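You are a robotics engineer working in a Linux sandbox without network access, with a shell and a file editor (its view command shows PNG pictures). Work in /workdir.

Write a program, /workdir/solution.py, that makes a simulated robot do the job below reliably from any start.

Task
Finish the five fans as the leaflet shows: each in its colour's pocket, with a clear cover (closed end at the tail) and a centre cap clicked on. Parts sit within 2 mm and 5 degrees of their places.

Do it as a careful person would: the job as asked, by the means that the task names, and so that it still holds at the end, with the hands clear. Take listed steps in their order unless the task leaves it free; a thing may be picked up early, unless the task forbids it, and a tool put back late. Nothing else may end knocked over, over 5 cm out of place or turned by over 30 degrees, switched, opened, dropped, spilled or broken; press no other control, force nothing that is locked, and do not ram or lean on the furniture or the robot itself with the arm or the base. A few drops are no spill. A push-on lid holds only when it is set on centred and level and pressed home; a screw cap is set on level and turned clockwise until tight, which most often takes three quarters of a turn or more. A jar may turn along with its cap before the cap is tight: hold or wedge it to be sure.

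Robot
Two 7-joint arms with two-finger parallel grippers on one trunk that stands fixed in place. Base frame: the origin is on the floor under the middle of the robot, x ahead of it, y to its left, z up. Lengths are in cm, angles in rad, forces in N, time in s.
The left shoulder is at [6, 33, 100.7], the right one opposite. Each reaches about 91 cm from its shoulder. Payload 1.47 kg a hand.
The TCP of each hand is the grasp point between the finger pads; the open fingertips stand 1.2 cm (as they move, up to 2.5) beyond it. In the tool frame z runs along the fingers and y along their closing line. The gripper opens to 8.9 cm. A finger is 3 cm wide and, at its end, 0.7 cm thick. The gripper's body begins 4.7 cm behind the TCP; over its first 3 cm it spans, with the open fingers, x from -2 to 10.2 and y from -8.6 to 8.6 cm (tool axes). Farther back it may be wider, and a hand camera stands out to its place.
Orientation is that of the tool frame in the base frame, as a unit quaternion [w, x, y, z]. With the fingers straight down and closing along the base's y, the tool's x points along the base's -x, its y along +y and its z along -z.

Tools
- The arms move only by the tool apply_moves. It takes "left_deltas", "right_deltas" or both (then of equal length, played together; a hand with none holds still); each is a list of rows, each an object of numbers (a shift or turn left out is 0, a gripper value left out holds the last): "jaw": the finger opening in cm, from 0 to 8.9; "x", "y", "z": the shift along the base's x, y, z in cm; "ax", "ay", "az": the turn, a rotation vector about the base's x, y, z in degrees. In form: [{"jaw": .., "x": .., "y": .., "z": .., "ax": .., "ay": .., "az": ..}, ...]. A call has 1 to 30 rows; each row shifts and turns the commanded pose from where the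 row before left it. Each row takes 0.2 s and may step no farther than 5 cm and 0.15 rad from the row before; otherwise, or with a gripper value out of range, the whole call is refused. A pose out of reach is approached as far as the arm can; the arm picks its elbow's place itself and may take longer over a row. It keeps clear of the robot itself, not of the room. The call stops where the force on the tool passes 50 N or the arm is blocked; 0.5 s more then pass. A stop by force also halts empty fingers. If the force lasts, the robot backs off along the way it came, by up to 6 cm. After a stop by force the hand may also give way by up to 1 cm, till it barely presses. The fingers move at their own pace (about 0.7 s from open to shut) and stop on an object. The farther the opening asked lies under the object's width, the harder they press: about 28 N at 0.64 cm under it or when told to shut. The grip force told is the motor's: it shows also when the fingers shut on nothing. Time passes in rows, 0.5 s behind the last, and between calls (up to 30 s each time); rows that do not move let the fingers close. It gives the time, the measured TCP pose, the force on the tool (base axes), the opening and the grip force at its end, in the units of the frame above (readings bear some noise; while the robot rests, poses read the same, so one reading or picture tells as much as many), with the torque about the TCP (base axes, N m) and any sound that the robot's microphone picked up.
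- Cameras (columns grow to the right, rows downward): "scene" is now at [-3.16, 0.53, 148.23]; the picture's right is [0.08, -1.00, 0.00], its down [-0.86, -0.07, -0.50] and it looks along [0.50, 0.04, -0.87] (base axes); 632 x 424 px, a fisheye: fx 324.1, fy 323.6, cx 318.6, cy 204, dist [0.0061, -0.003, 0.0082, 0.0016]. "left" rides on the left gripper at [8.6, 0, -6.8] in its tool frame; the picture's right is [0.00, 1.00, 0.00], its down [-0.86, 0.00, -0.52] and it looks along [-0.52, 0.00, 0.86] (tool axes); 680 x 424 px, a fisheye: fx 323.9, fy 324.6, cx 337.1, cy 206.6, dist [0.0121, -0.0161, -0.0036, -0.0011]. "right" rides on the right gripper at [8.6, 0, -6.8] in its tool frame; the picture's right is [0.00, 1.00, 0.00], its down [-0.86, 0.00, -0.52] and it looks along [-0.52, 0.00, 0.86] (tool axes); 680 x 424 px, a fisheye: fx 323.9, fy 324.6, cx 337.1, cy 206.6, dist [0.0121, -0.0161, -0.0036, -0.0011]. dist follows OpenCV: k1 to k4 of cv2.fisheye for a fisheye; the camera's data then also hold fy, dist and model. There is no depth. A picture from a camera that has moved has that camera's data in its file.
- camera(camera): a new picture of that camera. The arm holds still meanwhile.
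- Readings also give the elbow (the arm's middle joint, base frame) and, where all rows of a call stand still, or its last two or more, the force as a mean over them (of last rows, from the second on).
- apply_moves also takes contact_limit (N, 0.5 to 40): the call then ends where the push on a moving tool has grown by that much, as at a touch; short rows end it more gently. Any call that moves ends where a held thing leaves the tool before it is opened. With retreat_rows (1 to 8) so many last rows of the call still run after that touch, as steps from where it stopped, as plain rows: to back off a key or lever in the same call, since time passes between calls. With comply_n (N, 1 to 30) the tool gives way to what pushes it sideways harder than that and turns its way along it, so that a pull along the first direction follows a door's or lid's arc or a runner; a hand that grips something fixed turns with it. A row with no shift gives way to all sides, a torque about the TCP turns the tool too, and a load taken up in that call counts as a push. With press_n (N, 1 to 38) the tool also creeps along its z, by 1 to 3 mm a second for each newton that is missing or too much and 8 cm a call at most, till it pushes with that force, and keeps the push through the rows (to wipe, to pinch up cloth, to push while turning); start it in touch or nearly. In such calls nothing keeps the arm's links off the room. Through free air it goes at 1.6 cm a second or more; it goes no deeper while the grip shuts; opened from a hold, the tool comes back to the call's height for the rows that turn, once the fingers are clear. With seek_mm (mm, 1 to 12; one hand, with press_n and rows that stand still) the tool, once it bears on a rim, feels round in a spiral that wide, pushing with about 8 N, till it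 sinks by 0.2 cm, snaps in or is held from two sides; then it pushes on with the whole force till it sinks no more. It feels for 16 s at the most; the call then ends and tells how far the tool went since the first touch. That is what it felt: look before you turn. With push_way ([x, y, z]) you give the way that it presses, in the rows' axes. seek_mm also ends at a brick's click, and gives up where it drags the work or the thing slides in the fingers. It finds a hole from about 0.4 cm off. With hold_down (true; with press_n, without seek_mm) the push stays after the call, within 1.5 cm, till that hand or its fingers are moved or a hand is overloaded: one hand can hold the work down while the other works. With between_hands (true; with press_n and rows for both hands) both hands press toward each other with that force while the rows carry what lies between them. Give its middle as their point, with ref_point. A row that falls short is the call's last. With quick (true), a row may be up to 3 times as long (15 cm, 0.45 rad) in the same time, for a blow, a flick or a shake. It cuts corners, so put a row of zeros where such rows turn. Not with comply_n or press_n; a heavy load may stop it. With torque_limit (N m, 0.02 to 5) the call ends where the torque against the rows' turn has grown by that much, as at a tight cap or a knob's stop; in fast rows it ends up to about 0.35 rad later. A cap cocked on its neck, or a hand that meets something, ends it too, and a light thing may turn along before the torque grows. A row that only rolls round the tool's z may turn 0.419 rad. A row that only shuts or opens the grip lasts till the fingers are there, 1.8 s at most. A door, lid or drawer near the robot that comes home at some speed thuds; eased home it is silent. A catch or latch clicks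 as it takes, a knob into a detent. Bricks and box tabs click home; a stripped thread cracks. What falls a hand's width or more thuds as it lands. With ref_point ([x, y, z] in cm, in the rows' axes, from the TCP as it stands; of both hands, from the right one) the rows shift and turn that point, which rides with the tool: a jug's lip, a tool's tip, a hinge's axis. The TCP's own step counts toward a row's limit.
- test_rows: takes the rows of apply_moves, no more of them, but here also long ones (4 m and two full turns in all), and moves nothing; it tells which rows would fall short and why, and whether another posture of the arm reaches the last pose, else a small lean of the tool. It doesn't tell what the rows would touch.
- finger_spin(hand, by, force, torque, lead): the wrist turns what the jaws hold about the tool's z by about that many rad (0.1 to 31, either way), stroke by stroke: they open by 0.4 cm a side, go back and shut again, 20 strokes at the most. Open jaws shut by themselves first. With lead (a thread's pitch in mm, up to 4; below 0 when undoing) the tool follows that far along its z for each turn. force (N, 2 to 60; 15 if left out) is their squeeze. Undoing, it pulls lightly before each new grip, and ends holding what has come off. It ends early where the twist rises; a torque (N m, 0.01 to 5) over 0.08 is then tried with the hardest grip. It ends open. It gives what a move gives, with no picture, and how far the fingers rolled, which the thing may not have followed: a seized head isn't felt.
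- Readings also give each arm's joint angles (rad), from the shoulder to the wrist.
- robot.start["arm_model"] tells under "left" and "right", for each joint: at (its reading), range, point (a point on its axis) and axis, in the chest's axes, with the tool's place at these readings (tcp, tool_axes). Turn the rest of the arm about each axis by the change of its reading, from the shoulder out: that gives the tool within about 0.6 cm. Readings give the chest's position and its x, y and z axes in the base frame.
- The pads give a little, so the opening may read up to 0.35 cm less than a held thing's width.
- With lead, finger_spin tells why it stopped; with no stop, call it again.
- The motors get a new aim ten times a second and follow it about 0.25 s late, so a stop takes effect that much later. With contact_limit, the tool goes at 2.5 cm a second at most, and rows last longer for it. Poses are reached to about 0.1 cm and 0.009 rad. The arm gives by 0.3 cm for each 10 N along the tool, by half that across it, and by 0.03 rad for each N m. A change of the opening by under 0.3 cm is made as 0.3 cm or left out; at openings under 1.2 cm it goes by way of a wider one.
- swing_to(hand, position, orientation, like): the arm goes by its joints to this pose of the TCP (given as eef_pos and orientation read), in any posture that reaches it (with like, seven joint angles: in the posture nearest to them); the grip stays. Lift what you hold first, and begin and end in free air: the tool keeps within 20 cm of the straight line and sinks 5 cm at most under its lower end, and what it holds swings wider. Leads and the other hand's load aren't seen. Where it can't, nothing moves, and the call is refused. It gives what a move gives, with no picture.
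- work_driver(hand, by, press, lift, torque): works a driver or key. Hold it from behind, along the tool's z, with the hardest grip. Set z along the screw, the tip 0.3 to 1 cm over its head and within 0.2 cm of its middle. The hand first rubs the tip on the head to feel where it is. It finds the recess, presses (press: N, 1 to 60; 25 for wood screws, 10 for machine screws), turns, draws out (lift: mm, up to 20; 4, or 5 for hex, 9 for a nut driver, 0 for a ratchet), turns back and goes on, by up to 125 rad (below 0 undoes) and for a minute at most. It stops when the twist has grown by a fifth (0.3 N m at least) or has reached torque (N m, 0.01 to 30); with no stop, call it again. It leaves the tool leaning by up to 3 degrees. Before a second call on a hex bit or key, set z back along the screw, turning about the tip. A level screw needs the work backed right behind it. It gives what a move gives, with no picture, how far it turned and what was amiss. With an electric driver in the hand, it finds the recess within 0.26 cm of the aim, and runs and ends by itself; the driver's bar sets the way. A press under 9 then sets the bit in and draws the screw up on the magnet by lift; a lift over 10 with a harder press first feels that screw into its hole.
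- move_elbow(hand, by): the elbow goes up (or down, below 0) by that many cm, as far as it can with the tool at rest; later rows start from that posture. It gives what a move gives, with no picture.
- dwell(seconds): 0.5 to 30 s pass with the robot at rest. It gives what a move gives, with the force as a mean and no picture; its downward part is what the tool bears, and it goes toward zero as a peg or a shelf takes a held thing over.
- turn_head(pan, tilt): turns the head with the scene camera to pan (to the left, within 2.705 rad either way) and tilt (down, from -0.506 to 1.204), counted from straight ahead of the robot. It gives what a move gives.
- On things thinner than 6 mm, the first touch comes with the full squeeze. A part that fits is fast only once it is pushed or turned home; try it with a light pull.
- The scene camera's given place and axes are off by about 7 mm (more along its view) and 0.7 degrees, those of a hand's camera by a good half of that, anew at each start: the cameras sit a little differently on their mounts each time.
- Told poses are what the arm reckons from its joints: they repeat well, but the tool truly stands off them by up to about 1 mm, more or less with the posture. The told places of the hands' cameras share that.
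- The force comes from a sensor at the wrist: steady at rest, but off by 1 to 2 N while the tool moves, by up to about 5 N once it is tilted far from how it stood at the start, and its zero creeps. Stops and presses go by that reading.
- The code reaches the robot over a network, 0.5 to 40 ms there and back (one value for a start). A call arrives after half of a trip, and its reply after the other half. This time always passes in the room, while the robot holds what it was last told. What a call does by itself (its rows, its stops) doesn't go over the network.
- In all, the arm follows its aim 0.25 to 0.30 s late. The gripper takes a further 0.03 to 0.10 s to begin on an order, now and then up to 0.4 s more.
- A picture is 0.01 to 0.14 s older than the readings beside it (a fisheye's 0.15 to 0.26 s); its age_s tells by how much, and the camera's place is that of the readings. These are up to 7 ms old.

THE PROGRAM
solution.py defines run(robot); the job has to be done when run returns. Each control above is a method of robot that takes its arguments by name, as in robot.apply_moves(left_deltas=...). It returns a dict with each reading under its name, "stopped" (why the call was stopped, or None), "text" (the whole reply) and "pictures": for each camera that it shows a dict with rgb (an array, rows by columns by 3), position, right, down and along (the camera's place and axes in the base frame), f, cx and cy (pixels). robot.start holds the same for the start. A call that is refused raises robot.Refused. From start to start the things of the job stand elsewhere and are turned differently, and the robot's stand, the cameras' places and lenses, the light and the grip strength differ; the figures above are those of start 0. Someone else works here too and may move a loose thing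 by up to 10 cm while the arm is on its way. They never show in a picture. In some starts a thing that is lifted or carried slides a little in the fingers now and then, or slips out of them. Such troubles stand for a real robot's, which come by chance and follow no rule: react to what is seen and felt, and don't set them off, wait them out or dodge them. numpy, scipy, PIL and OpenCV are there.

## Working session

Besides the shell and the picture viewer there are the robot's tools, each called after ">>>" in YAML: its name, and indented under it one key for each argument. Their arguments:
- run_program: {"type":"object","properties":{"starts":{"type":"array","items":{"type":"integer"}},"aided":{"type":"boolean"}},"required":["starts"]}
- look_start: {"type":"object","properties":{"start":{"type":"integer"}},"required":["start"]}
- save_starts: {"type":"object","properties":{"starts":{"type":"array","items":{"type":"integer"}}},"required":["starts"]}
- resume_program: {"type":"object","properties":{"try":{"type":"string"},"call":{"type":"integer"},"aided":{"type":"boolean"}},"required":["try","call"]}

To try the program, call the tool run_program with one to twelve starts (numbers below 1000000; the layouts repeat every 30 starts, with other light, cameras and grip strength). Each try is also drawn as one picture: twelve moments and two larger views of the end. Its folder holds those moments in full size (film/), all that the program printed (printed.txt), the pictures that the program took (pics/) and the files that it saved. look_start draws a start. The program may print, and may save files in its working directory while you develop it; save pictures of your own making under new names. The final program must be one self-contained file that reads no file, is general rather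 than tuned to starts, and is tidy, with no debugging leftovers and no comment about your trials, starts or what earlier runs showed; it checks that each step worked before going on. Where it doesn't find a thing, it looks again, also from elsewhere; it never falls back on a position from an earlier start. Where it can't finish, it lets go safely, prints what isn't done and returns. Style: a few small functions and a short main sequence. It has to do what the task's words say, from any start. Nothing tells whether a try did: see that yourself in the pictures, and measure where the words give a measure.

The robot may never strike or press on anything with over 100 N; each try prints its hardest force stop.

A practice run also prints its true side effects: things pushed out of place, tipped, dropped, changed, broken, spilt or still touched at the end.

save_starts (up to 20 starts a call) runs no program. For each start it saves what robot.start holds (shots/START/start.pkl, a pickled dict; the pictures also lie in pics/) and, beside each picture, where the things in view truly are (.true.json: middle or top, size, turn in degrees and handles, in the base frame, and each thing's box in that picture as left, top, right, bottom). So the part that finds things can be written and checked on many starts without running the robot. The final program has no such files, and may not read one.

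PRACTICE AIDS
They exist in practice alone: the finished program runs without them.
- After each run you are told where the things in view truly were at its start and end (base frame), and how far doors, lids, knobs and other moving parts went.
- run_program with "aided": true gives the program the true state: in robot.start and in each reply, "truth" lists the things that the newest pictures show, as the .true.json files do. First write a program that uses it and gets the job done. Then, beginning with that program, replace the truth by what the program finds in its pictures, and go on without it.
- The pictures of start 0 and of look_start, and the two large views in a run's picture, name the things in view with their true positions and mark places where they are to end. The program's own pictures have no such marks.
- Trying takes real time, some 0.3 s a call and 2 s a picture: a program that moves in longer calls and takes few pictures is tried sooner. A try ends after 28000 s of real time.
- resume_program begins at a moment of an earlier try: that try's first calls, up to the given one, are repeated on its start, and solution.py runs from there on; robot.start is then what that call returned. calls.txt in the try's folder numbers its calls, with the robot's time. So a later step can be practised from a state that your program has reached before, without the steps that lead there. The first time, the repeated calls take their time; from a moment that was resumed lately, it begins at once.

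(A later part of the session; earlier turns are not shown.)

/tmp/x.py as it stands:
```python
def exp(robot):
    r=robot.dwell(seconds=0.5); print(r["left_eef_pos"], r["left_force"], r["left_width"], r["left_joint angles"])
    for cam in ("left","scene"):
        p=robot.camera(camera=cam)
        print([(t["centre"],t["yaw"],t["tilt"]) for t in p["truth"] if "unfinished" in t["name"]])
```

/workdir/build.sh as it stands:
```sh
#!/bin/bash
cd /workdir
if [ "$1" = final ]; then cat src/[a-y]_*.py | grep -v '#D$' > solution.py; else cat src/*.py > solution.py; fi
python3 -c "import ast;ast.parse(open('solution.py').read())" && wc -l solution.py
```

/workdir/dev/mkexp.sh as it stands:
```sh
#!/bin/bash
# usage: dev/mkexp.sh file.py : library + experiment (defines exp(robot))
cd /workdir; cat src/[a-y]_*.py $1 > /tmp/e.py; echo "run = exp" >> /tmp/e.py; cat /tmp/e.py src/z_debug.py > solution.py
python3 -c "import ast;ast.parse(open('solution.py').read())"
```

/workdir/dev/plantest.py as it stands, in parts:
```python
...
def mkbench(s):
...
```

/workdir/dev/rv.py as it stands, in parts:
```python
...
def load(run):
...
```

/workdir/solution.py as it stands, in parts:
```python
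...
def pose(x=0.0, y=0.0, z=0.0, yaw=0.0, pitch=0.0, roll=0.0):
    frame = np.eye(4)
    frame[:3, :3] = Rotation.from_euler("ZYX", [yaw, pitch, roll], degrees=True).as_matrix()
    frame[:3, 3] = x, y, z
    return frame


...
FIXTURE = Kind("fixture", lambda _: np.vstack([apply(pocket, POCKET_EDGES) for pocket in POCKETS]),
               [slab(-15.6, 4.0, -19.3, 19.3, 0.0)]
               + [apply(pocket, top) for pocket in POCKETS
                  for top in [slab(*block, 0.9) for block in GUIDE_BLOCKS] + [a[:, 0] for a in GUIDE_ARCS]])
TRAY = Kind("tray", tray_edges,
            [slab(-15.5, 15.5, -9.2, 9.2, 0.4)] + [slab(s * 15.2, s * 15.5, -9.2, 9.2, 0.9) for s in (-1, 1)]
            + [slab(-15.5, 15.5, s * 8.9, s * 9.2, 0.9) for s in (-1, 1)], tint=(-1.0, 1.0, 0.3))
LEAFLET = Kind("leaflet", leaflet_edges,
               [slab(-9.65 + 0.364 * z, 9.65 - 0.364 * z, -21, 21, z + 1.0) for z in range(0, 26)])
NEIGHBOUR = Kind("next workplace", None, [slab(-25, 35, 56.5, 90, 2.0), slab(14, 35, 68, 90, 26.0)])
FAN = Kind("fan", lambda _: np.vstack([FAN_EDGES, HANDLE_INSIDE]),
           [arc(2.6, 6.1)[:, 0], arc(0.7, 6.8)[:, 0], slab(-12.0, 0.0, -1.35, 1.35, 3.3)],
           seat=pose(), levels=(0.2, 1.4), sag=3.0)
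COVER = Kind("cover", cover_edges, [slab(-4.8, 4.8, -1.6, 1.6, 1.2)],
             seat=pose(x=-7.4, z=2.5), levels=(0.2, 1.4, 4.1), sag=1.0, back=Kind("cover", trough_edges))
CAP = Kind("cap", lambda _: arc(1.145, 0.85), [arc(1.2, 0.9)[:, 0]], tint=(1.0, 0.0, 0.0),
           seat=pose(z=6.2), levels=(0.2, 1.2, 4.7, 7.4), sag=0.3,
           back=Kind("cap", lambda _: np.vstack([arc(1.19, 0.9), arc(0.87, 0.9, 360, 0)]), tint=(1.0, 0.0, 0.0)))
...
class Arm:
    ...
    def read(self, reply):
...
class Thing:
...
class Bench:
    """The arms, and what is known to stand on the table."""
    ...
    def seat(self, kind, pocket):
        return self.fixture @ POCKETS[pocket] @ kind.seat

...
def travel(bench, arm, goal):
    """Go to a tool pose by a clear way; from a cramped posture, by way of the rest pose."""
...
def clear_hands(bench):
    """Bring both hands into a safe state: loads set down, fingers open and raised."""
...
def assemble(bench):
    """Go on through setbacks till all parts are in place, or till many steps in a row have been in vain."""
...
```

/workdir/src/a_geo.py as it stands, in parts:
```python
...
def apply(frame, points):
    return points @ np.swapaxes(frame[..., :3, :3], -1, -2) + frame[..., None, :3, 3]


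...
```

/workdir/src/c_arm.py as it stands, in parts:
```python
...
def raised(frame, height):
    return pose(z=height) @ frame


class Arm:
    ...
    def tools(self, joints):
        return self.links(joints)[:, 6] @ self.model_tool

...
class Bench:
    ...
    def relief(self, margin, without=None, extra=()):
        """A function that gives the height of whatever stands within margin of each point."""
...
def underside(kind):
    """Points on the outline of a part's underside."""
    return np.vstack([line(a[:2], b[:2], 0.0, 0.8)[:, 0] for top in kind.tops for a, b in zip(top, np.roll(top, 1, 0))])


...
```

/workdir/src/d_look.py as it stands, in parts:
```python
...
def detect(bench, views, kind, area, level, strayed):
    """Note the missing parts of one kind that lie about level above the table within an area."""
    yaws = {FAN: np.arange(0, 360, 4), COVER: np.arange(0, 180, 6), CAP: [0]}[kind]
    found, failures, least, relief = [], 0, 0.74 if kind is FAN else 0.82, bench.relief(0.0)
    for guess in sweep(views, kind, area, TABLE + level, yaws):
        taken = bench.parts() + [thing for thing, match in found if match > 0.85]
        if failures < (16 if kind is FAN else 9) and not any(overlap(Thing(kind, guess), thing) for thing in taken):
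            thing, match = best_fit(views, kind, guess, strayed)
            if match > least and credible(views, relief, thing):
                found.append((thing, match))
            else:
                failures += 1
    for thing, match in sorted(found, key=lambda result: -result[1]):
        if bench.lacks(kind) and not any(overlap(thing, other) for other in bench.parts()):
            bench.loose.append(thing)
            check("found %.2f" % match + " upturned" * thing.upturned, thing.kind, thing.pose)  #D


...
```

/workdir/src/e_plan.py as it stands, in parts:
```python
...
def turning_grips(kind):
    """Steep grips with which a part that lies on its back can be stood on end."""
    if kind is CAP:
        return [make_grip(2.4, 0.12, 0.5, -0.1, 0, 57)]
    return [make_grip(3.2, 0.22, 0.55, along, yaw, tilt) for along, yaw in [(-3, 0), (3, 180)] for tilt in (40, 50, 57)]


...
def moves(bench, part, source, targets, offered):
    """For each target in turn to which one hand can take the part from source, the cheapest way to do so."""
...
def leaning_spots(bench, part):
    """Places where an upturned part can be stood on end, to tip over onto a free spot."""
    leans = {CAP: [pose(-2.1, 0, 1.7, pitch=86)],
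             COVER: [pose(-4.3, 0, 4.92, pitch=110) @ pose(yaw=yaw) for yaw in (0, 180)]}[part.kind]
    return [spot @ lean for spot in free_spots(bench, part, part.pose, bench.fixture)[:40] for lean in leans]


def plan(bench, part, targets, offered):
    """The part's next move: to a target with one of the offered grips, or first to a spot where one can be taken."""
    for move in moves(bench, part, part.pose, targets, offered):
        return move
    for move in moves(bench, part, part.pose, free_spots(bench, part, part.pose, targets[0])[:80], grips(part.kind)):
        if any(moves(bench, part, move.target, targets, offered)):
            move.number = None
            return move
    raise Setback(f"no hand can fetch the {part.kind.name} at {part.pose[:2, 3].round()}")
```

```bash
cd /workdir && cat > dev/resume.py <<'E'
# usage: python3 dev/resume.py RUN CALL [x y] : builds solution.py that goes on from that call with the bench state of the notes
import sys,re,pickle,subprocess,numpy as np,os
run,call=sys.argv[1],int(sys.argv[2]); L=open(f'/workdir/runs/{run}/notes.txt').read().split('\n')
L=[l for l in L if l.startswith('[') and int(l[1:].split()[0])<=call]
lists=lambda l:[eval(x) for x in re.findall(r'\[[-0-9., e]*\]',l.split('] ',1)[1])]
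cal=[lists(l) for l in L if ' calibrated ' in l]; leaf=[lists(l)[0] for l in L if ' leaflet ' in l][-1]; tray=[lists(l)[0] for l in L if ' tray ' in l][-1]
placed=[(l.split()[3],int(l.split()[4])) for l in L if ' PLACED ' in l]
D=pickle.load(open(f'/workdir/runs/{run}/dbg.pkl','rb'))
src=f'''
def exp(robot):
    bench = Bench(robot)
    for arm, (m, F, z) in zip(bench.arms, {cal}):
        arm.mount, arm.zeros, bench.fixture = pose(*m), np.radians(z), pose(*F)
        bench.labels[arm] = np.zeros((5, 2))
    bench.furniture = [Thing(FIXTURE, bench.fixture), Thing(NEIGHBOUR, bench.fixture), Thing(LEAFLET, pose(*{leaf})), Thing(TRAY, pose(*{tray}))]
    for k, n in {placed}:
        k = dict(fan=FAN, cover=COVER, cap=CAP)[k]; bench.placed[k, n] = Thing(k, bench.seat(k, n))
    {"bench.busy = Thing(CAP, pose(%s, %s, 74))" % tuple(sys.argv[3:5]) if len(sys.argv)>3 else ""}
    {os.environ.get("EXTRA","")}
    try: assemble(bench)
    except Setback as e: print(e)
    clear_hands(bench)
    for arm in bench.arms: travel(bench, arm, arm.home)
'''
open('/tmp/x.py','w').write(src); subprocess.run(['/workdir/dev/mkexp.sh','/tmp/x.py'])
E
python3 dev/resume.py 023_start37 490 47.1 -27.1; sed -n '640,650p' runs/023_start40/calls.txt | cut -c1-150; sed -n '612,618p' runs/023_start31/calls.txt
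```

```text
640 851.9 s camera
641 852.7 s apply_moves
642 854.4 s apply_moves
643 855.2 s swing_to
644 855.9 s swing_to
645 858.0 s swing_to
646 859.6 s swing_to
647 861.2 s apply_moves
648 862.5 s apply_moves
649 864.4 s swing_to
650 865.8 s apply_moves
612 821.9 s swing_to
613 822.9 s swing_to
614 824.0 s swing_to
615 825.2 s swing_to
616 826.1 s apply_moves
617 827.4 s apply_moves
618 829.0 s swing_to
```

>>> resume_program:
  try: "023_start37"
  call: 490
  aided: true

```text
start 37: the program ran to its end; ended at 1275 s after 424 calls; force stops 0; side effects: none; picture: runs/024_start37/film.png
truly, at the start (base frame, cm): unfinished fan middle [92.4, 38.4, 77.4], turned -149.0 degrees; unfinished fan middle [55.4, 27.4, 77.4], turned -87.0 degrees; unfinished fan middle [76.2, 31.1, 77.4], turned -84.0 degrees; unfinished fan middle [55.4, 36.9, 77.4], turned -86.0 degrees; unfinished fan middle [59.2, 47.5, 77.4], turned 62.0 degrees; handle cover middle [54.3, -28.1, 75.0], turned 3.0 degrees; centre cap middle [54.3, -36.2, 74.8], turned -90.0 degrees; handle cover middle [60.3, -28.1, 75.0], turned -2.0 degrees; centre cap middle [47.4, -32.5, 74.4], turned 111.0 degrees; handle cover middle [66.3, -28.1, 75.0], turned 1.0 degrees; centre cap middle [66.3, -36.2, 74.8], turned -90.0 degrees; handle cover middle [72.3, -28.1, 75.0], turned -4.0 degrees; centre cap middle [58.8, -47.7, 74.4], turned -68.0 degrees; handle cover middle [90.1, -31.4, 74.6], turned -126.0 degrees; centre cap middle [79.8, -47.3, 74.4], turned 16.0 degrees
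truly, at the end (base frame, cm): unfinished fan middle [63.7, 17.0, 78.4], turned -90.0 degrees; unfinished fan middle [63.7, 9.5, 78.4], turned -90.0 degrees; unfinished fan middle [63.7, 2.0, 78.4], turned -89.0 degrees; unfinished fan middle [63.7, -5.5, 78.4], turned -90.0 degrees; unfinished fan middle [63.7, -13.0, 78.4], turned -89.0 degrees; handle cover middle [60.9, 17.0, 78.1], turned -90.0 degrees; centre cap middle [68.4, 9.4, 81.7], turned 22.0 degrees; handle cover middle [60.9, 9.5, 78.1], turned -90.0 degrees; centre cap middle [68.4, 17.0, 81.7], turned 132.0 degrees; handle cover middle [60.9, 2.0, 78.1], turned -89.0 degrees; centre cap middle [68.4, -5.4, 81.7], turned -80.0 degrees; handle cover middle [60.9, -5.5, 78.1], turned -90.0 degrees; handle cover middle [60.9, -13.0, 78.1], turned -89.0 degrees; centre cap middle [68.4, -13.0, 81.7], turned 31.0 degrees; guard badge middle [61.3, 66.0, 74.5], turned -90.0 degrees; rechargeable cell middle [56.4, 76.5, 75.8], turned 180.0 degrees
Setback: the part slipped out of the fingers.
Setback: no hand can fetch the cap at [ 66. -36.].
Setback: the cap is not where it should be.
```

```bash
cd /workdir && grep -vE "down|closed|lower|level|press|touch|wall|snap" runs/024_start37/notes.txt | cut -c1-175
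```

```text
[12 710] ODD [('cover', [47.1, -27.1, 75.1], -171.0, 174)]
[12 710] found 0.87 upturned cover [47.07, -27.15, 74.5, 98.89, 4.78, -0.01] true [0.05, -0.04, 0.01, -179.89] tilt 174
[12 710] found 1.00 cap [54.3, -36.18, 74.41, 0.05, -0.01, -0.01] true [-0.0, -0.02, -0.06]
[12 710] found 1.00 cap [58.8, -47.65, 73.98, 0.01, -0.02, -0.02] true [0.0, -0.05, -0.03]
[12 710] found 1.00 cap [66.4, -36.27, 74.25, 0.02, -0.01, -0.0] true [-0.1, 0.07, 0.1]
[70 793] found 1.00 cover [90.15, -31.37, 73.99, 143.94, 0.02, 0.01] true [0.02, 0.05, 0.01, -179.94]
[70 793] found 0.88 upturned cover [47.07, -27.15, 74.51, 98.81, 4.76, -0.25] true [0.05, -0.03, -0.01, -179.83] tilt 174
[70 793] found 1.00 cap [54.3, -36.17, 74.42, 0.0, 0.0, 0.0] true [0.0, -0.03, -0.07]
[70 793] found 1.00 cap [79.79, -47.27, 73.96, 0.02, -0.01, -0.01] true [0.01, -0.03, -0.01]
[79 806] side 0.91 upturned cover [47.08, -27.15, 74.48, 98.89, 4.83, -0.21] true [0.05, -0.03, 0.02, -179.91] tilt 174
[79 806] ends cover [47.08, -27.15, 74.48, 98.89, 4.83, -0.21] true [0.05, -0.03, 0.02, -179.91] tilt 174
[79 806] PLAN cover right [47.08, -27.15, 74.48, 98.89] -> [38.0, -21.96, 78.92, 179.96, 70.0] [-3.89, 0.0, 3.01, -0.0, -50.0, -0.0]
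[84 813] refit 0.94 cover [-0.01, -0.01, -0.0, -0.06, 0.04, -0.0] true [0.06, -0.02, 0.02, -179.85] tilt 174
[87 816] refit 0.91 cover [-0.01, -0.02, -0.03, 0.13, 0.08, 0.0] true [0.06, 0.01, 0.06, -179.98] tilt 174
[110 846] found 0.99 cover [42.49, -21.96, 73.97, 179.78, 0.02, 0.02] true [-0.01, 0.04, 0.03, 0.22]
[110 846] found 1.00 cap [47.08, -32.85, 74.0, -0.02, -0.0, -0.01] true [0.02, -0.05, -0.05]
[119 858] side 1.00 cover [42.48, -21.95, 74.01, 179.85, -0.11, 0.06] true [-0.02, 0.05, -0.01, 0.15]
[119 858] refit 1.00 cover [-0.0, 0.0, -0.0, -0.01, -0.13, 0.04] true [-0.02, 0.05, -0.0, 0.15]
[119 858] ends cover [42.48, -21.95, 74.0, 179.85, -0.24, 0.1] true [-0.02, 0.05, -0.0, 0.15]
[119 858] PLAN cover right [42.48, -21.95, 74.0, 179.85] -> [60.91, -5.47, 77.51, -0.04, 0.0] [-0.39, 0.0, 2.99, 0.0, -10.0, -0.0]
[123 866] refit 0.97 cover [-0.05, -0.04, -0.01, 0.13, -0.05, 0.0] true [0.04, 0.09, 0.0, 0.02]
[126 869] refit 0.99 cover [0.02, 0.01, 0.05, -0.13, -0.04, -0.0] true [0.02, 0.07, -0.04, 0.15]
[136 882] refit 1.00 cover [-0.04, 0.0, 0.01, 0.02, -0.2, -0.0] true [0.01, 0.0, 0.0, -0.03] tilt 1
[136 882] refit 1.00 fan [0.04, -0.02, -0.06, -0.0, -0.0, 0.0] true [-0.05, 0.0, 0.05, 0.04]
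[142 893] PLACED cover 3
[153 904] side 1.00 cover [90.13, -31.41, 74.0, 143.9, 0.06, -0.02] true [0.03, 0.01, -0.0, -179.9]
[153 904] refit 1.00 cover [0.0, -0.0, -0.0, -0.03, 0.05, -0.04] true [0.03, 0.02, 0.0, -179.87]
[153 904] ends cover [90.14, -31.41, 74.0, -36.13, -0.1, 0.06] true [-0.03, -0.02, 0.0, 0.13]
[153 904] PLAN cover right [90.14, -31.41, 74.0, -36.13] -> [42.31, -13.96, 74.0, -0.04, 0.0] [-0.89, 0.0, 3.01, -0.0, -50.0, -0.0]
[161 916] refit 0.94 cover [-0.01, 0.04, 0.02, 0.12, -0.0, -0.0] true [-0.03, -0.05, -0.02, 0.0]
[164 919] refit 0.97 cover [0.02, -0.01, 0.04, 0.11, -0.01, 0.0] true [-0.05, -0.04, -0.07, -0.11]
[180 940] by way of home [1.28, 0.45, -0.26, 2.82, 0.9, -0.84, 0.2]
[192 958] side 1.00 cover [42.35, -13.97, 74.02, 0.07, 0.05, -0.05] true [-0.05, -0.03, -0.02, -0.07]
[192 958] refit 1.00 cover [-0.01, 0.0, 0.01, -0.01, -0.1, -0.04] true [-0.04, -0.03, -0.03, -0.07]
[192 958] ends cover [42.34, -13.97, 74.03, 0.07, -0.05, -0.09] true [-0.04, -0.03, -0.03, -0.07]
[192 958] PLAN cover right [42.34, -13.97, 74.03, 0.07] -> [60.91, -12.97, 77.51, -0.04, 0.0] [-0.39, 0.0, 2.99, 0.0, -10.0, -0.0]
[196 964] refit 0.97 cover [0.01, -0.01, -0.03, 0.06, -0.08, -0.0] true [-0.05, -0.02, 0.01, -0.12]
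[199 967] refit 0.97 cover [-0.03, -0.03, 0.02, -0.01, -0.05, 0.0] true [-0.02, 0.01, -0.01, -0.11]
[206 974] refit 1.00 cover [0.05, -0.01, 0.0, 0.03, -0.21, -0.0] true [-0.06, -0.04, -0.02, 0.09] tilt 1
[206 974] refit 1.00 fan [0.07, 0.05, -0.09, -0.0, -0.0, -0.0] true [0.02, 0.04, 0.08, 0.04]
[218 996] PLACED cover 4
[218 996] PLAN cap left [47.08, -32.85, 74.0, -45.02] -> [68.33, 17.02, 81.21, -15.04, 0.0] [-0.06, 0.0, 3.11, -0.0, -20.0, -0.0]
[224 1006] refit 0.94 cap [0.04, -0.29, -0.0, -0.0, -0.0, 0.0] true [0.01, 0.27, -0.04]
[227 1010] refit 0.76 cap [-0.02, -0.03, 0.02, 0.0, 0.01, 0.0] true [0.03, 0.3, -0.06]
[237 1022] refit 1.00 fan [0.09, -0.18, -0.02, 0.0, 0.0, 0.0] true [-0.02, 0.16, 0.01, 0.04]
[248 1039] PLACED cap 0
[248 1039] PLAN cap right [54.3, -36.17, 74.42, -35.0] -> [68.33, 9.52, 81.21, 29.96, 0.0] [-0.06, 0.0, 3.11, -0.0, -20.0, -0.0]
[253 1046] refit 0.96 cap [0.02, -0.01, -0.01, -0.0, -0.0, 0.0] true [-0.0, -0.01, -0.06]
[256 1049] refit 0.75 cap [-0.01, -0.01, -0.02, -0.0, -0.0, -0.0] true [0.0, -0.0, -0.05]
[263 1057]    >> swing_to stopped (right hand): the held thing left the tool; the commanded pose is now the measured one []
[263 1057] SETBACK the part slipped out of the fingers
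[277 1074] found 1.00 cap [50.43, 4.53, 74.05, 0.08, -0.0, -0.01] true [-0.03, 0.17, -0.1]
[277 1074] PLAN cap left [50.43, 4.53, 74.05, 0.08] -> [68.33, 9.52, 81.21, -0.04, 0.0] [-0.34, 0.0, 2.97, 0.0, -10.0, -0.0]
[281 1080] refit 1.00 cap [-0.02, -0.05, -0.01, -0.0, -0.01, 0.0] true [-0.02, 0.22, -0.09]
[284 1083] refit 0.99 cap [-0.05, -0.04, -0.02, -0.0, -0.02, 0.0] true [0.03, 0.27, -0.07]
[290 1088] refit 0.95 fan [0.08, -0.21, -0.05, 0.0, -0.0, 0.0] true [-0.01, 0.19, 0.04, 0.04]
[302 1108] PLACED cap 1
[302 1108] PLAN cap right [58.8, -47.65, 73.98, 0.01] -> [68.32, 2.02, 81.21, 19.96, 0.0] [-0.34, 0.0, 2.97, 0.0, -10.0, -0.0]
[309 1117] refit 0.88 cap [-0.01, -0.02, -0.01, -0.0, -0.0, 0.0] true [0.01, -0.03, -0.01]
[312 1120] refit 1.00 cap [-0.05, -0.01, -0.02, -0.0, -0.01, -0.0] true [0.06, -0.02, 0.01]
[323 1135] refit 0.91 fan [0.07, 0.0, -0.06, 0.0, 0.0, 0.0] true [0.01, -0.02, 0.05, 0.04]
[334 1154] PLACED cap 2
[334 1154] SETBACK no hand can fetch the cap at [ 66. -36.]
[336 1156] by way of home [0.52, 0.88, -0.01, 1.03, -0.02, 1.05, 0.17]
[348 1174] found 1.00 cap [66.31, -36.19, 74.43, 0.04, 0.0, 0.0] true [-0.01, -0.01, -0.08]
[348 1174] PLAN cap right [66.31, -36.19, 74.43, -34.96] -> [68.31, -5.48, 81.21, -0.04, 0.0] [-0.34, 0.0, 2.97, 0.0, -10.0, -0.0]
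[352 1180] refit 0.00 cap [-0.0, -0.0, 0.0, 0.0, 0.0, -0.0] true [3.53, 5.76, -0.08]
[352 1180] SETBACK the cap is not where it should be
[354 1182] by way of home [0.05, 0.42, -0.08, 1.78, -0.09, 0.79, 0.65]
[366 1199] found 1.00 cap [72.52, -33.5, 74.42, 0.01, -0.01, 0.01] true [-0.02, 0.0, -0.07]
[366 1199] PLAN cap right [72.52, -33.5, 74.42, 0.01] -> [68.31, -5.48, 81.21, -0.04, 0.0] [-0.34, 0.0, 2.97, 0.0, -10.0, -0.0]
[370 1204] refit 1.00 cap [-0.02, -0.05, -0.02, -0.0, -0.01, -0.0] true [-0.01, 0.06, -0.05]
[373 1207] refit 0.96 cap [-0.03, 0.01, -0.03, -0.0, -0.02, -0.0] true [0.02, 0.05, -0.01]
[383 1218] refit 0.95 fan [0.06, -0.0, -0.05, 0.0, -0.0, -0.0] true [0.02, -0.02, 0.04, 0.04]
[389 1227] PLACED cap 3
[389 1227] PLAN cap right [79.79, -47.27, 73.96, -9.98] -> [68.31, -12.98, 81.21, -0.04, 0.0] [-0.34, 0.0, 2.97, 0.0, -10.0, -0.0]
[394 1232] refit 0.84 cap [-0.04, -0.03, -0.0, -0.0, -0.0, 0.0] true [0.06, 0.0, -0.0]
[397 1235] refit 0.85 cap [-0.03, 0.01, -0.02, -0.0, -0.02, -0.0] true [0.09, -0.01, 0.01]
[408 1248] refit 0.93 fan [0.07, 0.07, -0.03, 0.0, 0.0, -0.0] true [0.02, 0.01, 0.02, 0.04]
[419 1267] PLACED cap 4
```

View /workdir/runs/024_start37/film.png

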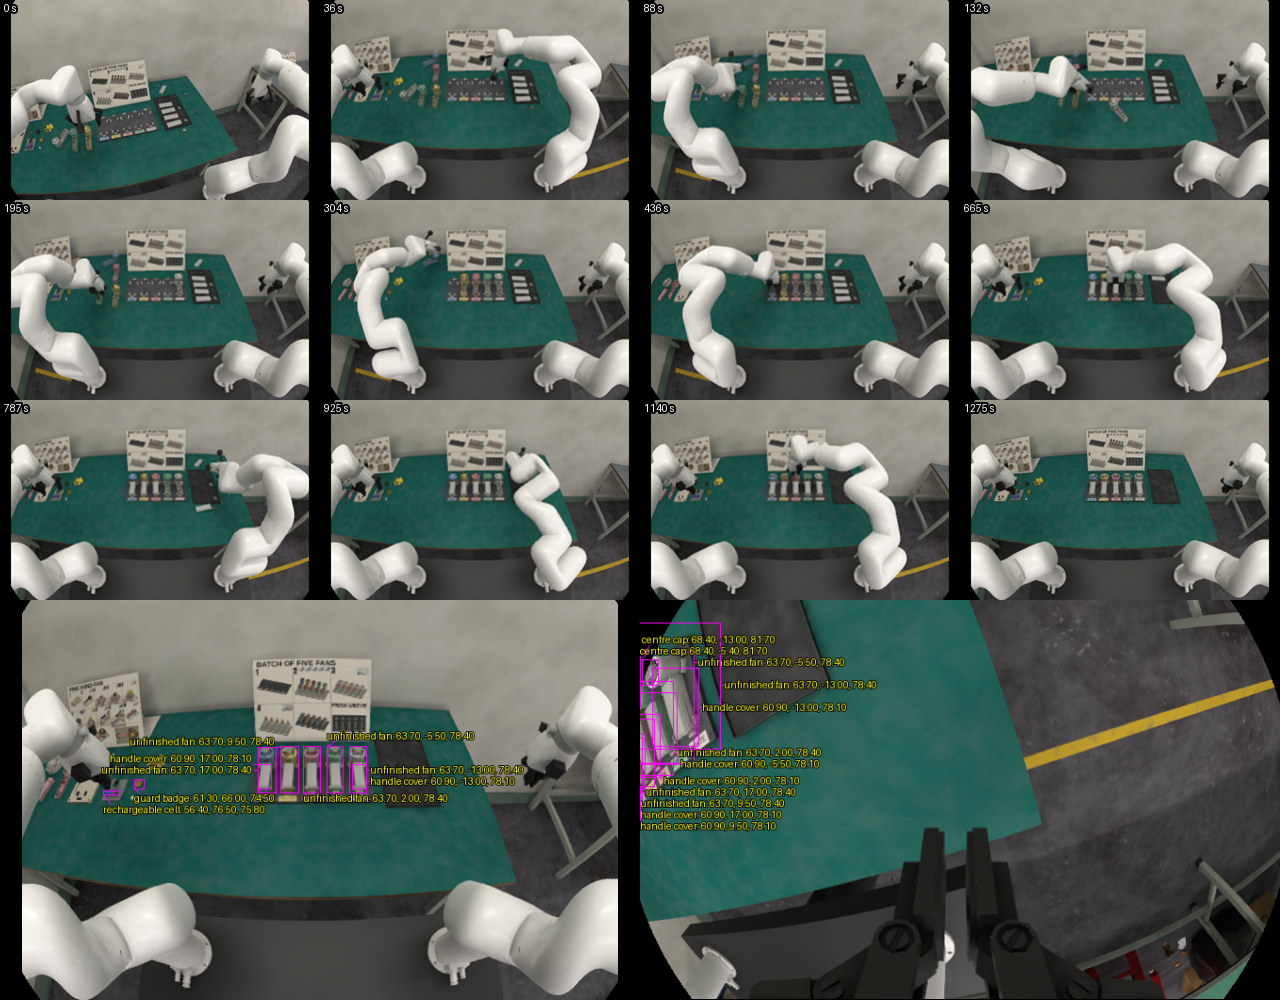

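```bash
cd /workdir && python3 - <<'E'
def sub(f,a,b,n=1):
    s=open(f).read(); assert s.count(a)>=1,(f,a); open(f,'w').write(s.replace(a,b) if n==0 else s.replace(a,b,n))
d='src/d_look.py'
sub(d,'''            bench.loose.append(thing)
''','''            bench.loose.append(thing)
''')
sub('src/e_plan.py','''    for move in moves(bench, part, part.pose, targets, offered):
''','''    outline = apply(part.pose, underside(part.kind))
    part.pose = raised(part.pose, max(0.0, np.min(bench.relief(0.0, part)(outline) - outline[:, 2])))
    for move in moves(bench, part, part.pose, targets, offered):
''')
E
python3 dev/resume.py 023_start40 646 50.3 -7.4
```

```text
(no output)
```

>>> resume_program:
  try: "023_start40"
  call: 646
  aided: true

```text
start 40: the program ran to its end; ended at 1140 s after 216 calls; force stops 0; side effects: none; picture: runs/025_start40/film.png
truly, at the start (base frame, cm): unfinished fan middle [91.0, 38.1, 77.4], turned 172.0 degrees; unfinished fan middle [59.1, 22.8, 77.4], turned -94.0 degrees; unfinished fan middle [81.5, 24.4, 77.4], turned -103.0 degrees; unfinished fan middle [57.3, 31.1, 77.4], turned -101.0 degrees; unfinished fan middle [64.9, 44.9, 77.4], turned -117.0 degrees; handle cover middle [54.3, -33.1, 75.0], turned 3.0 degrees; centre cap middle [41.9, -37.5, 74.4], turned -76.0 degrees; handle cover middle [60.3, -33.1, 75.0], turned -2.0 degrees; centre cap middle [58.6, -49.3, 74.4], turned -36.0 degrees; handle cover middle [66.3, -33.1, 75.0], turned 1.0 degrees; centre cap middle [69.5, -42.7, 74.8], turned 53.0 degrees; handle cover middle [72.3, -33.1, 75.0], turned -4.0 degrees; centre cap middle [65.4, -51.1, 74.4], turned 101.0 degrees; handle cover middle [78.3, -33.1, 75.0], turned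 2.0 degrees; centre cap middle [83.3, -45.1, 74.4], turned -145.0 degrees
truly, at the end (base frame, cm): unfinished fan middle [63.7, 12.0, 78.4], turned -91.0 degrees; unfinished fan middle [63.7, 4.5, 78.4], turned -90.0 degrees; unfinished fan middle [63.7, -3.0, 78.4], turned -90.0 degrees; unfinished fan middle [63.7, -10.5, 78.4], turned -90.0 degrees; unfinished fan middle [63.7, -18.0, 78.4], turned -90.0 degrees; handle cover middle [60.9, 12.0, 78.1], turned -91.0 degrees; handle cover middle [60.9, 4.5, 78.1], turned -90.0 degrees; centre cap middle [68.4, 4.5, 81.7], turned -10.0 degrees; handle cover middle [60.9, -3.0, 78.1], turned -89.0 degrees; centre cap middle [68.4, -10.5, 81.7], turned -13.0 degrees; handle cover middle [60.9, -10.5, 78.1], turned -90.0 degrees; centre cap middle [68.4, -2.9, 81.7], turned 108.0 degrees; handle cover middle [60.9, -18.0, 78.1], turned -90.0 degrees; centre cap middle [68.4, -18.0, 81.7], turned -126.0 degrees; guard badge middle [61.3, 61.0, 74.5], turned -90.0 degrees; rechargeable cell middle [56.4, 71.5, 75.8], turned 180.0 degrees
```

```bash
cd /workdir && grep -vE "lower|level|press|touch|wall|snap" runs/025_start40/notes.txt | cut -c1-175
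```

```text
[12 873] ODD [('e cap', [50.3, -7.4, 74.5], 162.0, 180)]
[12 873] found 0.99 upturned cap [50.23, -7.45, 73.91, 0.14, 0.0, 0.01] true [0.07, 0.05, 0.14] tilt 180
[30 894] found 0.98 upturned cap [50.25, -7.5, 73.91, 0.12, -0.0, -0.01] true [0.05, 0.1, 0.14] tilt 180
[69 941] found 1.00 cap [83.2, -45.2, 73.99, -0.01, 0.0, 0.0] true [0.1, 0.1, -0.04]
[69 941] PLAN cap left [50.25, -7.5, 74.0, 0.12] -> [47.28, -3.13, 74.0, 0.03, 0.0] [-0.34, 0.0, 2.97, 0.0, -10.0, -0.0]
[75 958] refit 0.94 cap [0.04, 0.01, 0.02, 0.0, 0.01, -0.0] true [0.02, 0.09, 0.03, -108.12] tilt 180
[76 960] down 0.04
[78 961] refit 0.96 cap [0.06, 0.0, 0.04, 0.0, 0.03, 0.0] true [-0.05, 0.09, -0.01, -108.12] tilt 180
[79 962] down 0.03
[80 963] closed 2.40 -0.01 -0.03
[85 971] PLAN cap right [47.28, -3.13, 74.0, 35.03] -> [40.18, -3.13, 75.7, 0.03, 86.0] [-1.2, 0.0, 2.77, -0.0, -57.0, -0.0]
[92 982] ODD [('e cap', [47.2, -3.2, 74.5], 161.0, 180)]
[92 982] refit 1.00 cap [-0.23, 0.01, 0.02, 0.0, -0.0, -0.0] true [0.12, -0.02, 0.03, -144.03] tilt 180
[93 984] down 0.02
[95 985] refit 1.00 cap [-0.02, -0.0, 0.01, 0.0, -0.0, 0.0] true [0.15, -0.02, 0.02, -144.03] tilt 180
[96 986] down 0.02
[97 987] closed 2.40 -0.03 -0.02
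[124 1021] ODD [('e cap', [39.2, -3.0, 74.5], 125.0, 180)]
[124 1021] found 0.99 upturned cap [39.16, -3.01, 73.88, 0.08, 0.02, 0.01] true [0.04, 0.01, 0.17] tilt 180
[124 1021] PLAN cap left [39.16, -3.01, 74.0, -44.92] -> [40.18, -3.13, 75.7, 0.03, 86.0] [-1.2, 0.0, 2.77, -0.0, -57.0, -0.0]
[130 1030] refit 1.00 cap [0.17, 0.01, 0.02, 0.0, -0.0, 0.0] true [-0.15, 0.03, 0.03, -100.08] tilt 180
[131 1032] down -0.06
[133 1033] refit 0.98 cap [-0.02, 0.01, 0.03, 0.0, -0.0, 0.0] true [-0.13, 0.01, -0.0, -100.08] tilt 180
[134 1034] down 0.00
[135 1036] closed 2.36 -0.02 -0.00
[164 1075] found 1.00 cap [42.18, -3.4, 73.95, -0.01, -0.0, -0.0] true [0.02, -0.0, -0.0]
[164 1075] PLAN cap right [42.18, -3.4, 74.0, -0.01] -> [68.28, -10.62, 81.18, 0.03, 0.0] [-0.34, 0.0, 2.97, 0.0, -10.0, -0.0]
[168 1080] refit 0.99 cap [0.02, -0.07, -0.02, -0.0, -0.01, -0.0] true [0.0, 0.07, -0.03]
[169 1082] down -0.02
[171 1084] refit 1.00 cap [-0.02, -0.01, -0.04, -0.0, -0.02, 0.0] true [0.02, 0.07, 0.0]
[172 1084] down 0.04
[173 1086] closed 2.40 0.02 -0.04
[178 1090] refit 0.96 fan [0.01, -0.06, -0.06, 0.0, -0.0, 0.0] true [0.11, 0.18, 0.08, -0.03]
[184 1099] PLACED cap 3
[184 1099] PLAN cap right [83.2, -45.2, 74.0, -10.01] -> [68.29, -18.12, 81.18, 10.03, 0.0] [-0.06, 0.0, 3.11, -0.0, -20.0, -0.0]
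[190 1104] refit 0.95 cap [-0.02, -0.04, 0.0, 0.0, 0.01, 0.0] true [0.1, 0.15, -0.05]
[191 1106] down 0.03
[193 1108] refit 0.83 cap [-0.02, -0.01, -0.02, -0.0, -0.01, 0.0] true [0.12, 0.16, -0.03]
[194 1108] down -0.07
[195 1110] closed 2.40 -0.01 0.07
[201 1116] refit 0.98 fan [-0.03, 0.04, -0.1, 0.0, -0.0, 0.0] true [0.14, 0.08, 0.12, -0.03]
[212 1134] PLACED cap 4
```

```bash
cd /workdir && sed -i 's/make_grip(2.4, 0.12, 0.5, -0.1, 0, 57)/make_grip(2.4, 0.12, 0.5, -0.6, 0, 57)/; s/pose(-2.1, 0, 1.7, pitch=86)/pose(-2.1, 0, 1.4, pitch=87)/' src/e_plan.py && EXTRA='look_again(bench)
    for k in range(14):
        part = bench.busy = min(bench.loose, key=lambda p: p.pose[0, 3]); note("TURN", part.upturned)
        try: turn_over(bench, part)
        except Setback as e: note("SETBACK", e); look_again(bench)
    return' python3 dev/resume.py 023_start40 646 50.3 -7.4
```

```text
(no output)
```

>>> resume_program:
  try: "023_start40"
  call: 646
  aided: true

```text
start 40: the program ran to its end; ended at 1566 s after 526 calls; force stops 0; side effects: none; picture: runs/026_start40/film.png
truly, at the start (base frame, cm): unfinished fan middle [91.0, 38.1, 77.4], turned 172.0 degrees; unfinished fan middle [59.1, 22.8, 77.4], turned -94.0 degrees; unfinished fan middle [81.5, 24.4, 77.4], turned -103.0 degrees; unfinished fan middle [57.3, 31.1, 77.4], turned -101.0 degrees; unfinished fan middle [64.9, 44.9, 77.4], turned -117.0 degrees; handle cover middle [54.3, -33.1, 75.0], turned 3.0 degrees; centre cap middle [41.9, -37.5, 74.4], turned -76.0 degrees; handle cover middle [60.3, -33.1, 75.0], turned -2.0 degrees; centre cap middle [58.6, -49.3, 74.4], turned -36.0 degrees; handle cover middle [66.3, -33.1, 75.0], turned 1.0 degrees; centre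 cap middle [69.5, -42.7, 74.8], turned 53.0 degrees; handle cover middle [72.3, -33.1, 75.0], turned -4.0 degrees; centre cap middle [65.4, -51.1, 74.4], turned 101.0 degrees; handle cover middle [78.3, -33.1, 75.0], turned 2.0 degrees; centre cap middle [83.3, -45.1, 74.4], turned -145.0 degrees
truly, at the end (base frame, cm): unfinished fan middle [63.7, 12.0, 78.4], turned -91.0 degrees; unfinished fan middle [63.7, 4.5, 78.4], turned -90.0 degrees; unfinished fan middle [63.7, -3.0, 78.4], turned -90.0 degrees; unfinished fan middle [63.7, -10.5, 78.4], turned -90.0 degrees; unfinished fan middle [63.7, -18.0, 78.4], turned -90.0 degrees; handle cover middle [60.9, 12.0, 78.1], turned -91.0 degrees; handle cover middle [60.9, 4.5, 78.1], turned -90.0 degrees; centre cap middle [68.4, 4.5, 81.7], turned -10.0 degrees; handle cover middle [60.9, -3.0, 78.1], turned -89.0 degrees; centre cap middle [40.1, -10.2, 74.5], turned -129.0 degrees; handle cover middle [60.9, -10.5, 78.1], turned -90.0 degrees; centre cap middle [68.4, -2.9, 81.7], turned 108.0 degrees; handle cover middle [60.9, -18.0, 78.1], turned -90.0 degrees; centre cap middle [83.3, -45.1, 74.4], turned -145.0 degrees; flat parts tray middle [66.3, -35.2, 74.4], turned -90.0 degrees; guard badge middle [61.3, 61.0, 74.5], turned -90.0 degrees
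```

```bash
cd /workdir && grep -E "TURN|PLAN|SETBACK|found|closed|Error|>>" runs/026_start40/notes.txt | cut -c1-135
```

```text
[12 874] found 1.00 cap [49.35, -11.17, 73.94, 0.03, -0.0, -0.0] true [0.05, 0.07, 0.01]
[12 874] TURN False
[12 874] PLAN cap right [49.35, -11.17, 74.0, 25.03] -> [40.18, -11.13, 75.4, 0.03, 87.0] [-1.7, 0.0, 2.77, -0.0, -57.0, -0.0]
[21 886] closed 2.28 0.01 0.05
[23 888]    >> unlike [0.63, 0.36, -0.04, 2.74, 0.23, -0.69, 0.01] [0.54, 0.56, -0.0, 2.72, 0.12, -1.05, 0.01]
[23 888]    >> swing_to stopped (right hand): the held thing left the tool; the commanded pose is now the measured one []
[23 888] SETBACK the part slipped out of the fingers
[35 902] found 1.00 cap [50.71, -10.67, 73.99, -0.0, -0.0, 0.01] true [0.09, 0.07, -0.04]
[35 902] TURN False
[35 902] PLAN cap right [50.71, -10.67, 74.0, 20.0] -> [40.18, -11.13, 75.4, 0.03, 87.0] [-1.7, 0.0, 2.77, -0.0, -57.0, -0.0]
[44 915] closed 2.24 0.02 -0.06
[71 950] found 1.00 upturned cap [42.27, -11.03, 73.87, 0.05, 0.01, 0.02] true [0.03, 0.03, 0.18] tilt 180
[71 950] TURN True
[71 950] PLAN cap left [42.27, -11.03, 74.0, -49.95] -> [40.18, -11.13, 75.4, 0.03, 87.0] [-1.7, 0.0, 2.77, -0.0, -57.0, -0.0]
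[82 965] closed 2.36 -0.03 0.00
[111 1003] found 1.00 cap [42.28, -11.28, 73.97, -0.0, -0.0, -0.0] true [0.02, -0.02, -0.02]
[111 1003] TURN False
[111 1003] PLAN cap left [42.28, -11.28, 74.0, -50.0] -> [40.18, -11.13, 75.4, 0.03, 87.0] [-1.7, 0.0, 2.77, -0.0, -57.0, -0.0]
[122 1019] closed 2.36 0.03 -0.03
[150 1056] found 0.99 upturned cap [42.32, -11.16, 73.91, 0.11, 0.01, 0.02] true [0.08, -0.04, 0.04] tilt 180
[150 1056] TURN True
[150 1056] PLAN cap left [42.32, -11.16, 74.0, -49.89] -> [40.18, -11.13, 75.4, 0.03, 87.0] [-1.7, 0.0, 2.77, -0.0, -57.0, -0.0]
[161 1072] closed 2.36 -0.05 0.04
[190 1111] found 1.00 cap [42.23, -11.15, 73.98, 0.0, -0.0, 0.0] true [0.07, 0.05, -0.03]
[190 1111] TURN False
[190 1111] PLAN cap left [42.23, -11.15, 74.0, -50.0] -> [40.18, -11.13, 75.4, 0.03, 87.0] [-1.7, 0.0, 2.77, -0.0, -57.0, -0.0]
[201 1127] closed 2.36 0.07 0.06
[229 1164] found 1.00 upturned cap [42.29, -10.76, 73.91, 0.08, 0.01, 0.02] 
[229 1164] TURN True
[229 1164] PLAN cap left [42.29, -10.76, 74.0, -49.92] -> [40.18, -11.13, 75.4, 0.03, 87.0] [-1.7, 0.0, 2.77, -0.0, -57.0, -0.0]
[240 1180] closed 2.28 0.05 0.07
[268 1220] found 1.00 cap [42.29, -10.65, 73.96, -0.01, -0.0, -0.01] true [0.01, -0.05, -0.01]
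[268 1220] TURN False
[268 1220] PLAN cap left [42.29, -10.65, 74.0, -50.01] -> [40.18, -11.13, 75.4, 0.03, 87.0] [-1.7, 0.0, 2.77, -0.0, -57.0, -0.0]
[279 1236] closed 2.36 0.01 0.01
[283 1240]    >> unlike [1.23, 0.44, -0.33, 2.19, -0.07, 0.19, 0.5] [1.38, 0.47, -0.41, 2.32, 0.31, -0.13, 0.12]
[283 1240]    >> swing_to stopped (left hand): the held thing left the tool; the commanded pose is now the measured one []
[283 1240] SETBACK the part slipped out of the fingers
[296 1256] found 1.00 cap [41.4, -9.39, 73.99, -0.0, -0.0, -0.0] true [0.1, -0.01, -0.04]
[296 1256] TURN False
[296 1256] PLAN cap left [41.4, -9.39, 74.0, -50.0] -> [40.18, -11.13, 75.4, 0.03, 87.0] [-1.7, 0.0, 2.77, -0.0, -57.0, -0.0]
[307 1270] closed 2.36 -0.04 0.07
[336 1308] found 1.00 upturned cap [42.22, -11.07, 73.89, 0.09, 0.01, 0.01] true [0.08, -0.03, 0.06] tilt 180
[336 1308] TURN True
[336 1308] PLAN cap left [42.22, -11.07, 74.0, -49.91] -> [40.18, -11.13, 75.4, 0.03, 87.0] [-1.7, 0.0, 2.77, -0.0, -57.0, -0.0]
[347 1322] closed 2.32 0.00 0.05
[376 1360] found 1.00 cap [42.26, -10.67, 73.99, -0.02, -0.0, 0.0] true [0.04, -0.03, -0.04]
[376 1360] TURN False
[376 1360] PLAN cap left [42.26, -10.67, 74.0, -50.02] -> [40.18, -11.13, 75.4, 0.03, 87.0] [-1.7, 0.0, 2.77, -0.0, -57.0, -0.0]
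[387 1376] closed 2.36 0.02 0.03
[415 1414] found 0.99 upturned cap [42.14, -10.95, 73.92, 0.05, 0.01, 0.01] true [0.06, 0.05, 0.13] tilt 180
[415 1414] TURN True
[415 1414] PLAN cap left [42.14, -10.95, 74.0, -49.95] -> [40.18, -11.13, 75.4, 0.03, 87.0] [-1.7, 0.0, 2.77, -0.0, -57.0, -0.0]
[426 1428] closed 2.32 0.01 -0.03
[455 1469] found 1.00 cap [42.21, -10.99, 73.98, -0.0, -0.0, -0.0] true [0.09, -0.01, -0.03]
[455 1469] TURN False
[455 1469] PLAN cap left [42.21, -10.99, 74.0, -50.0] -> [40.18, -11.13, 75.4, 0.03, 87.0] [-1.7, 0.0, 2.77, -0.0, -57.0, -0.0]
[466 1484] closed 2.36 0.00 0.03
[495 1523] found 1.00 upturned cap [42.26, -11.0, 73.92, 0.09, 0.01, 0.02] true [0.04, -0.0, 0.13] tilt 180
[495 1523] TURN True
[495 1523] PLAN cap left [42.26, -11.0, 74.0, -49.91] -> [40.18, -11.13, 75.4, 0.03, 87.0] [-1.7, 0.0, 2.77, -0.0, -57.0, -0.0]
[506 1539] closed 2.36 -0.05 0.00
[512 1547] SETBACK the part slipped out of the fingers
[526 1566] found 1.00 upturned cap [40.03, -10.25, 73.92, 0.08, 0.01, 0.02] true [0.07, 0.05, 0.13] tilt 180
```

```bash
cd /workdir && sed -i 's/make_grip(2.4, 0.12, 0.5, -0.6, 0, 57)/make_grip(2.4, 0.12, 0.5, -0.45, 0, 57)/; s/pose(-2.1, 0, 1.4, pitch=87)/pose(-2.1, 0, 1.45, pitch=86)/' src/e_plan.py && ./build.sh && cat > /tmp/fk.py <<'E'
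import sys,re,glob; sys.path.insert(0,'dev')
exec(open('dev/plantest.py').read().split("if __name__")[0])
b=mkbench(1)
for f in sorted(glob.glob('runs/02[1-5]*/notes.txt')):
    L=open(f).read().split('\n')
    for i,l in enumerate(L):
        if 'left the tool' in l and 'unlike' in L[i-1]:
            a=b.arms['right hand' in l]; q=[np.array(eval(x)) for x in re.findall(r'\[[-0-9., ]*\]',L[i-1].split('unlike')[1])]
            nx=[m for m in L[i:i+8] if 'found' in m or 'ODD' in m]
            print(f[5:16],l[:10],'at',a.tools(q[1][None])[0,:3,3].round(1),'to',a.tools(q[0][None])[0,:3,3].round(1),nx[0][10:70] if nx else '')
E
python3 /tmp/fk.py
```

```text
1276 solution.py
023_start31 [615 825]  at [52.6  4.8 84.2] to [60.4  4.8 86.4] found 0.92 cap [43.53, 4.19, 74.07, 0.15, 0.03, 0.0] 
023_start37 [93 121]   at [41.7 23.6 81.8] to [41.7 23.5 81.7] found 0.85 fan [48.5, 2.98, 74.05, 33.82, -0.01, -0.01] true
023_start46 [190 250]  at [61.3 27.2 82.8] to [45.4 27.9 82. ] found 0.90 fan [70.89, 28.31, 74.0, 2.95, -0.11, 0.03] true 
023_start56 [602 832]  at [ 42.3 -34.3  78.1] to [ 44.4 -15.6  82. ] found 1.00 cap [43.05, -34.55, 74.02, 0.04, 0.0, 0.0] true [
```

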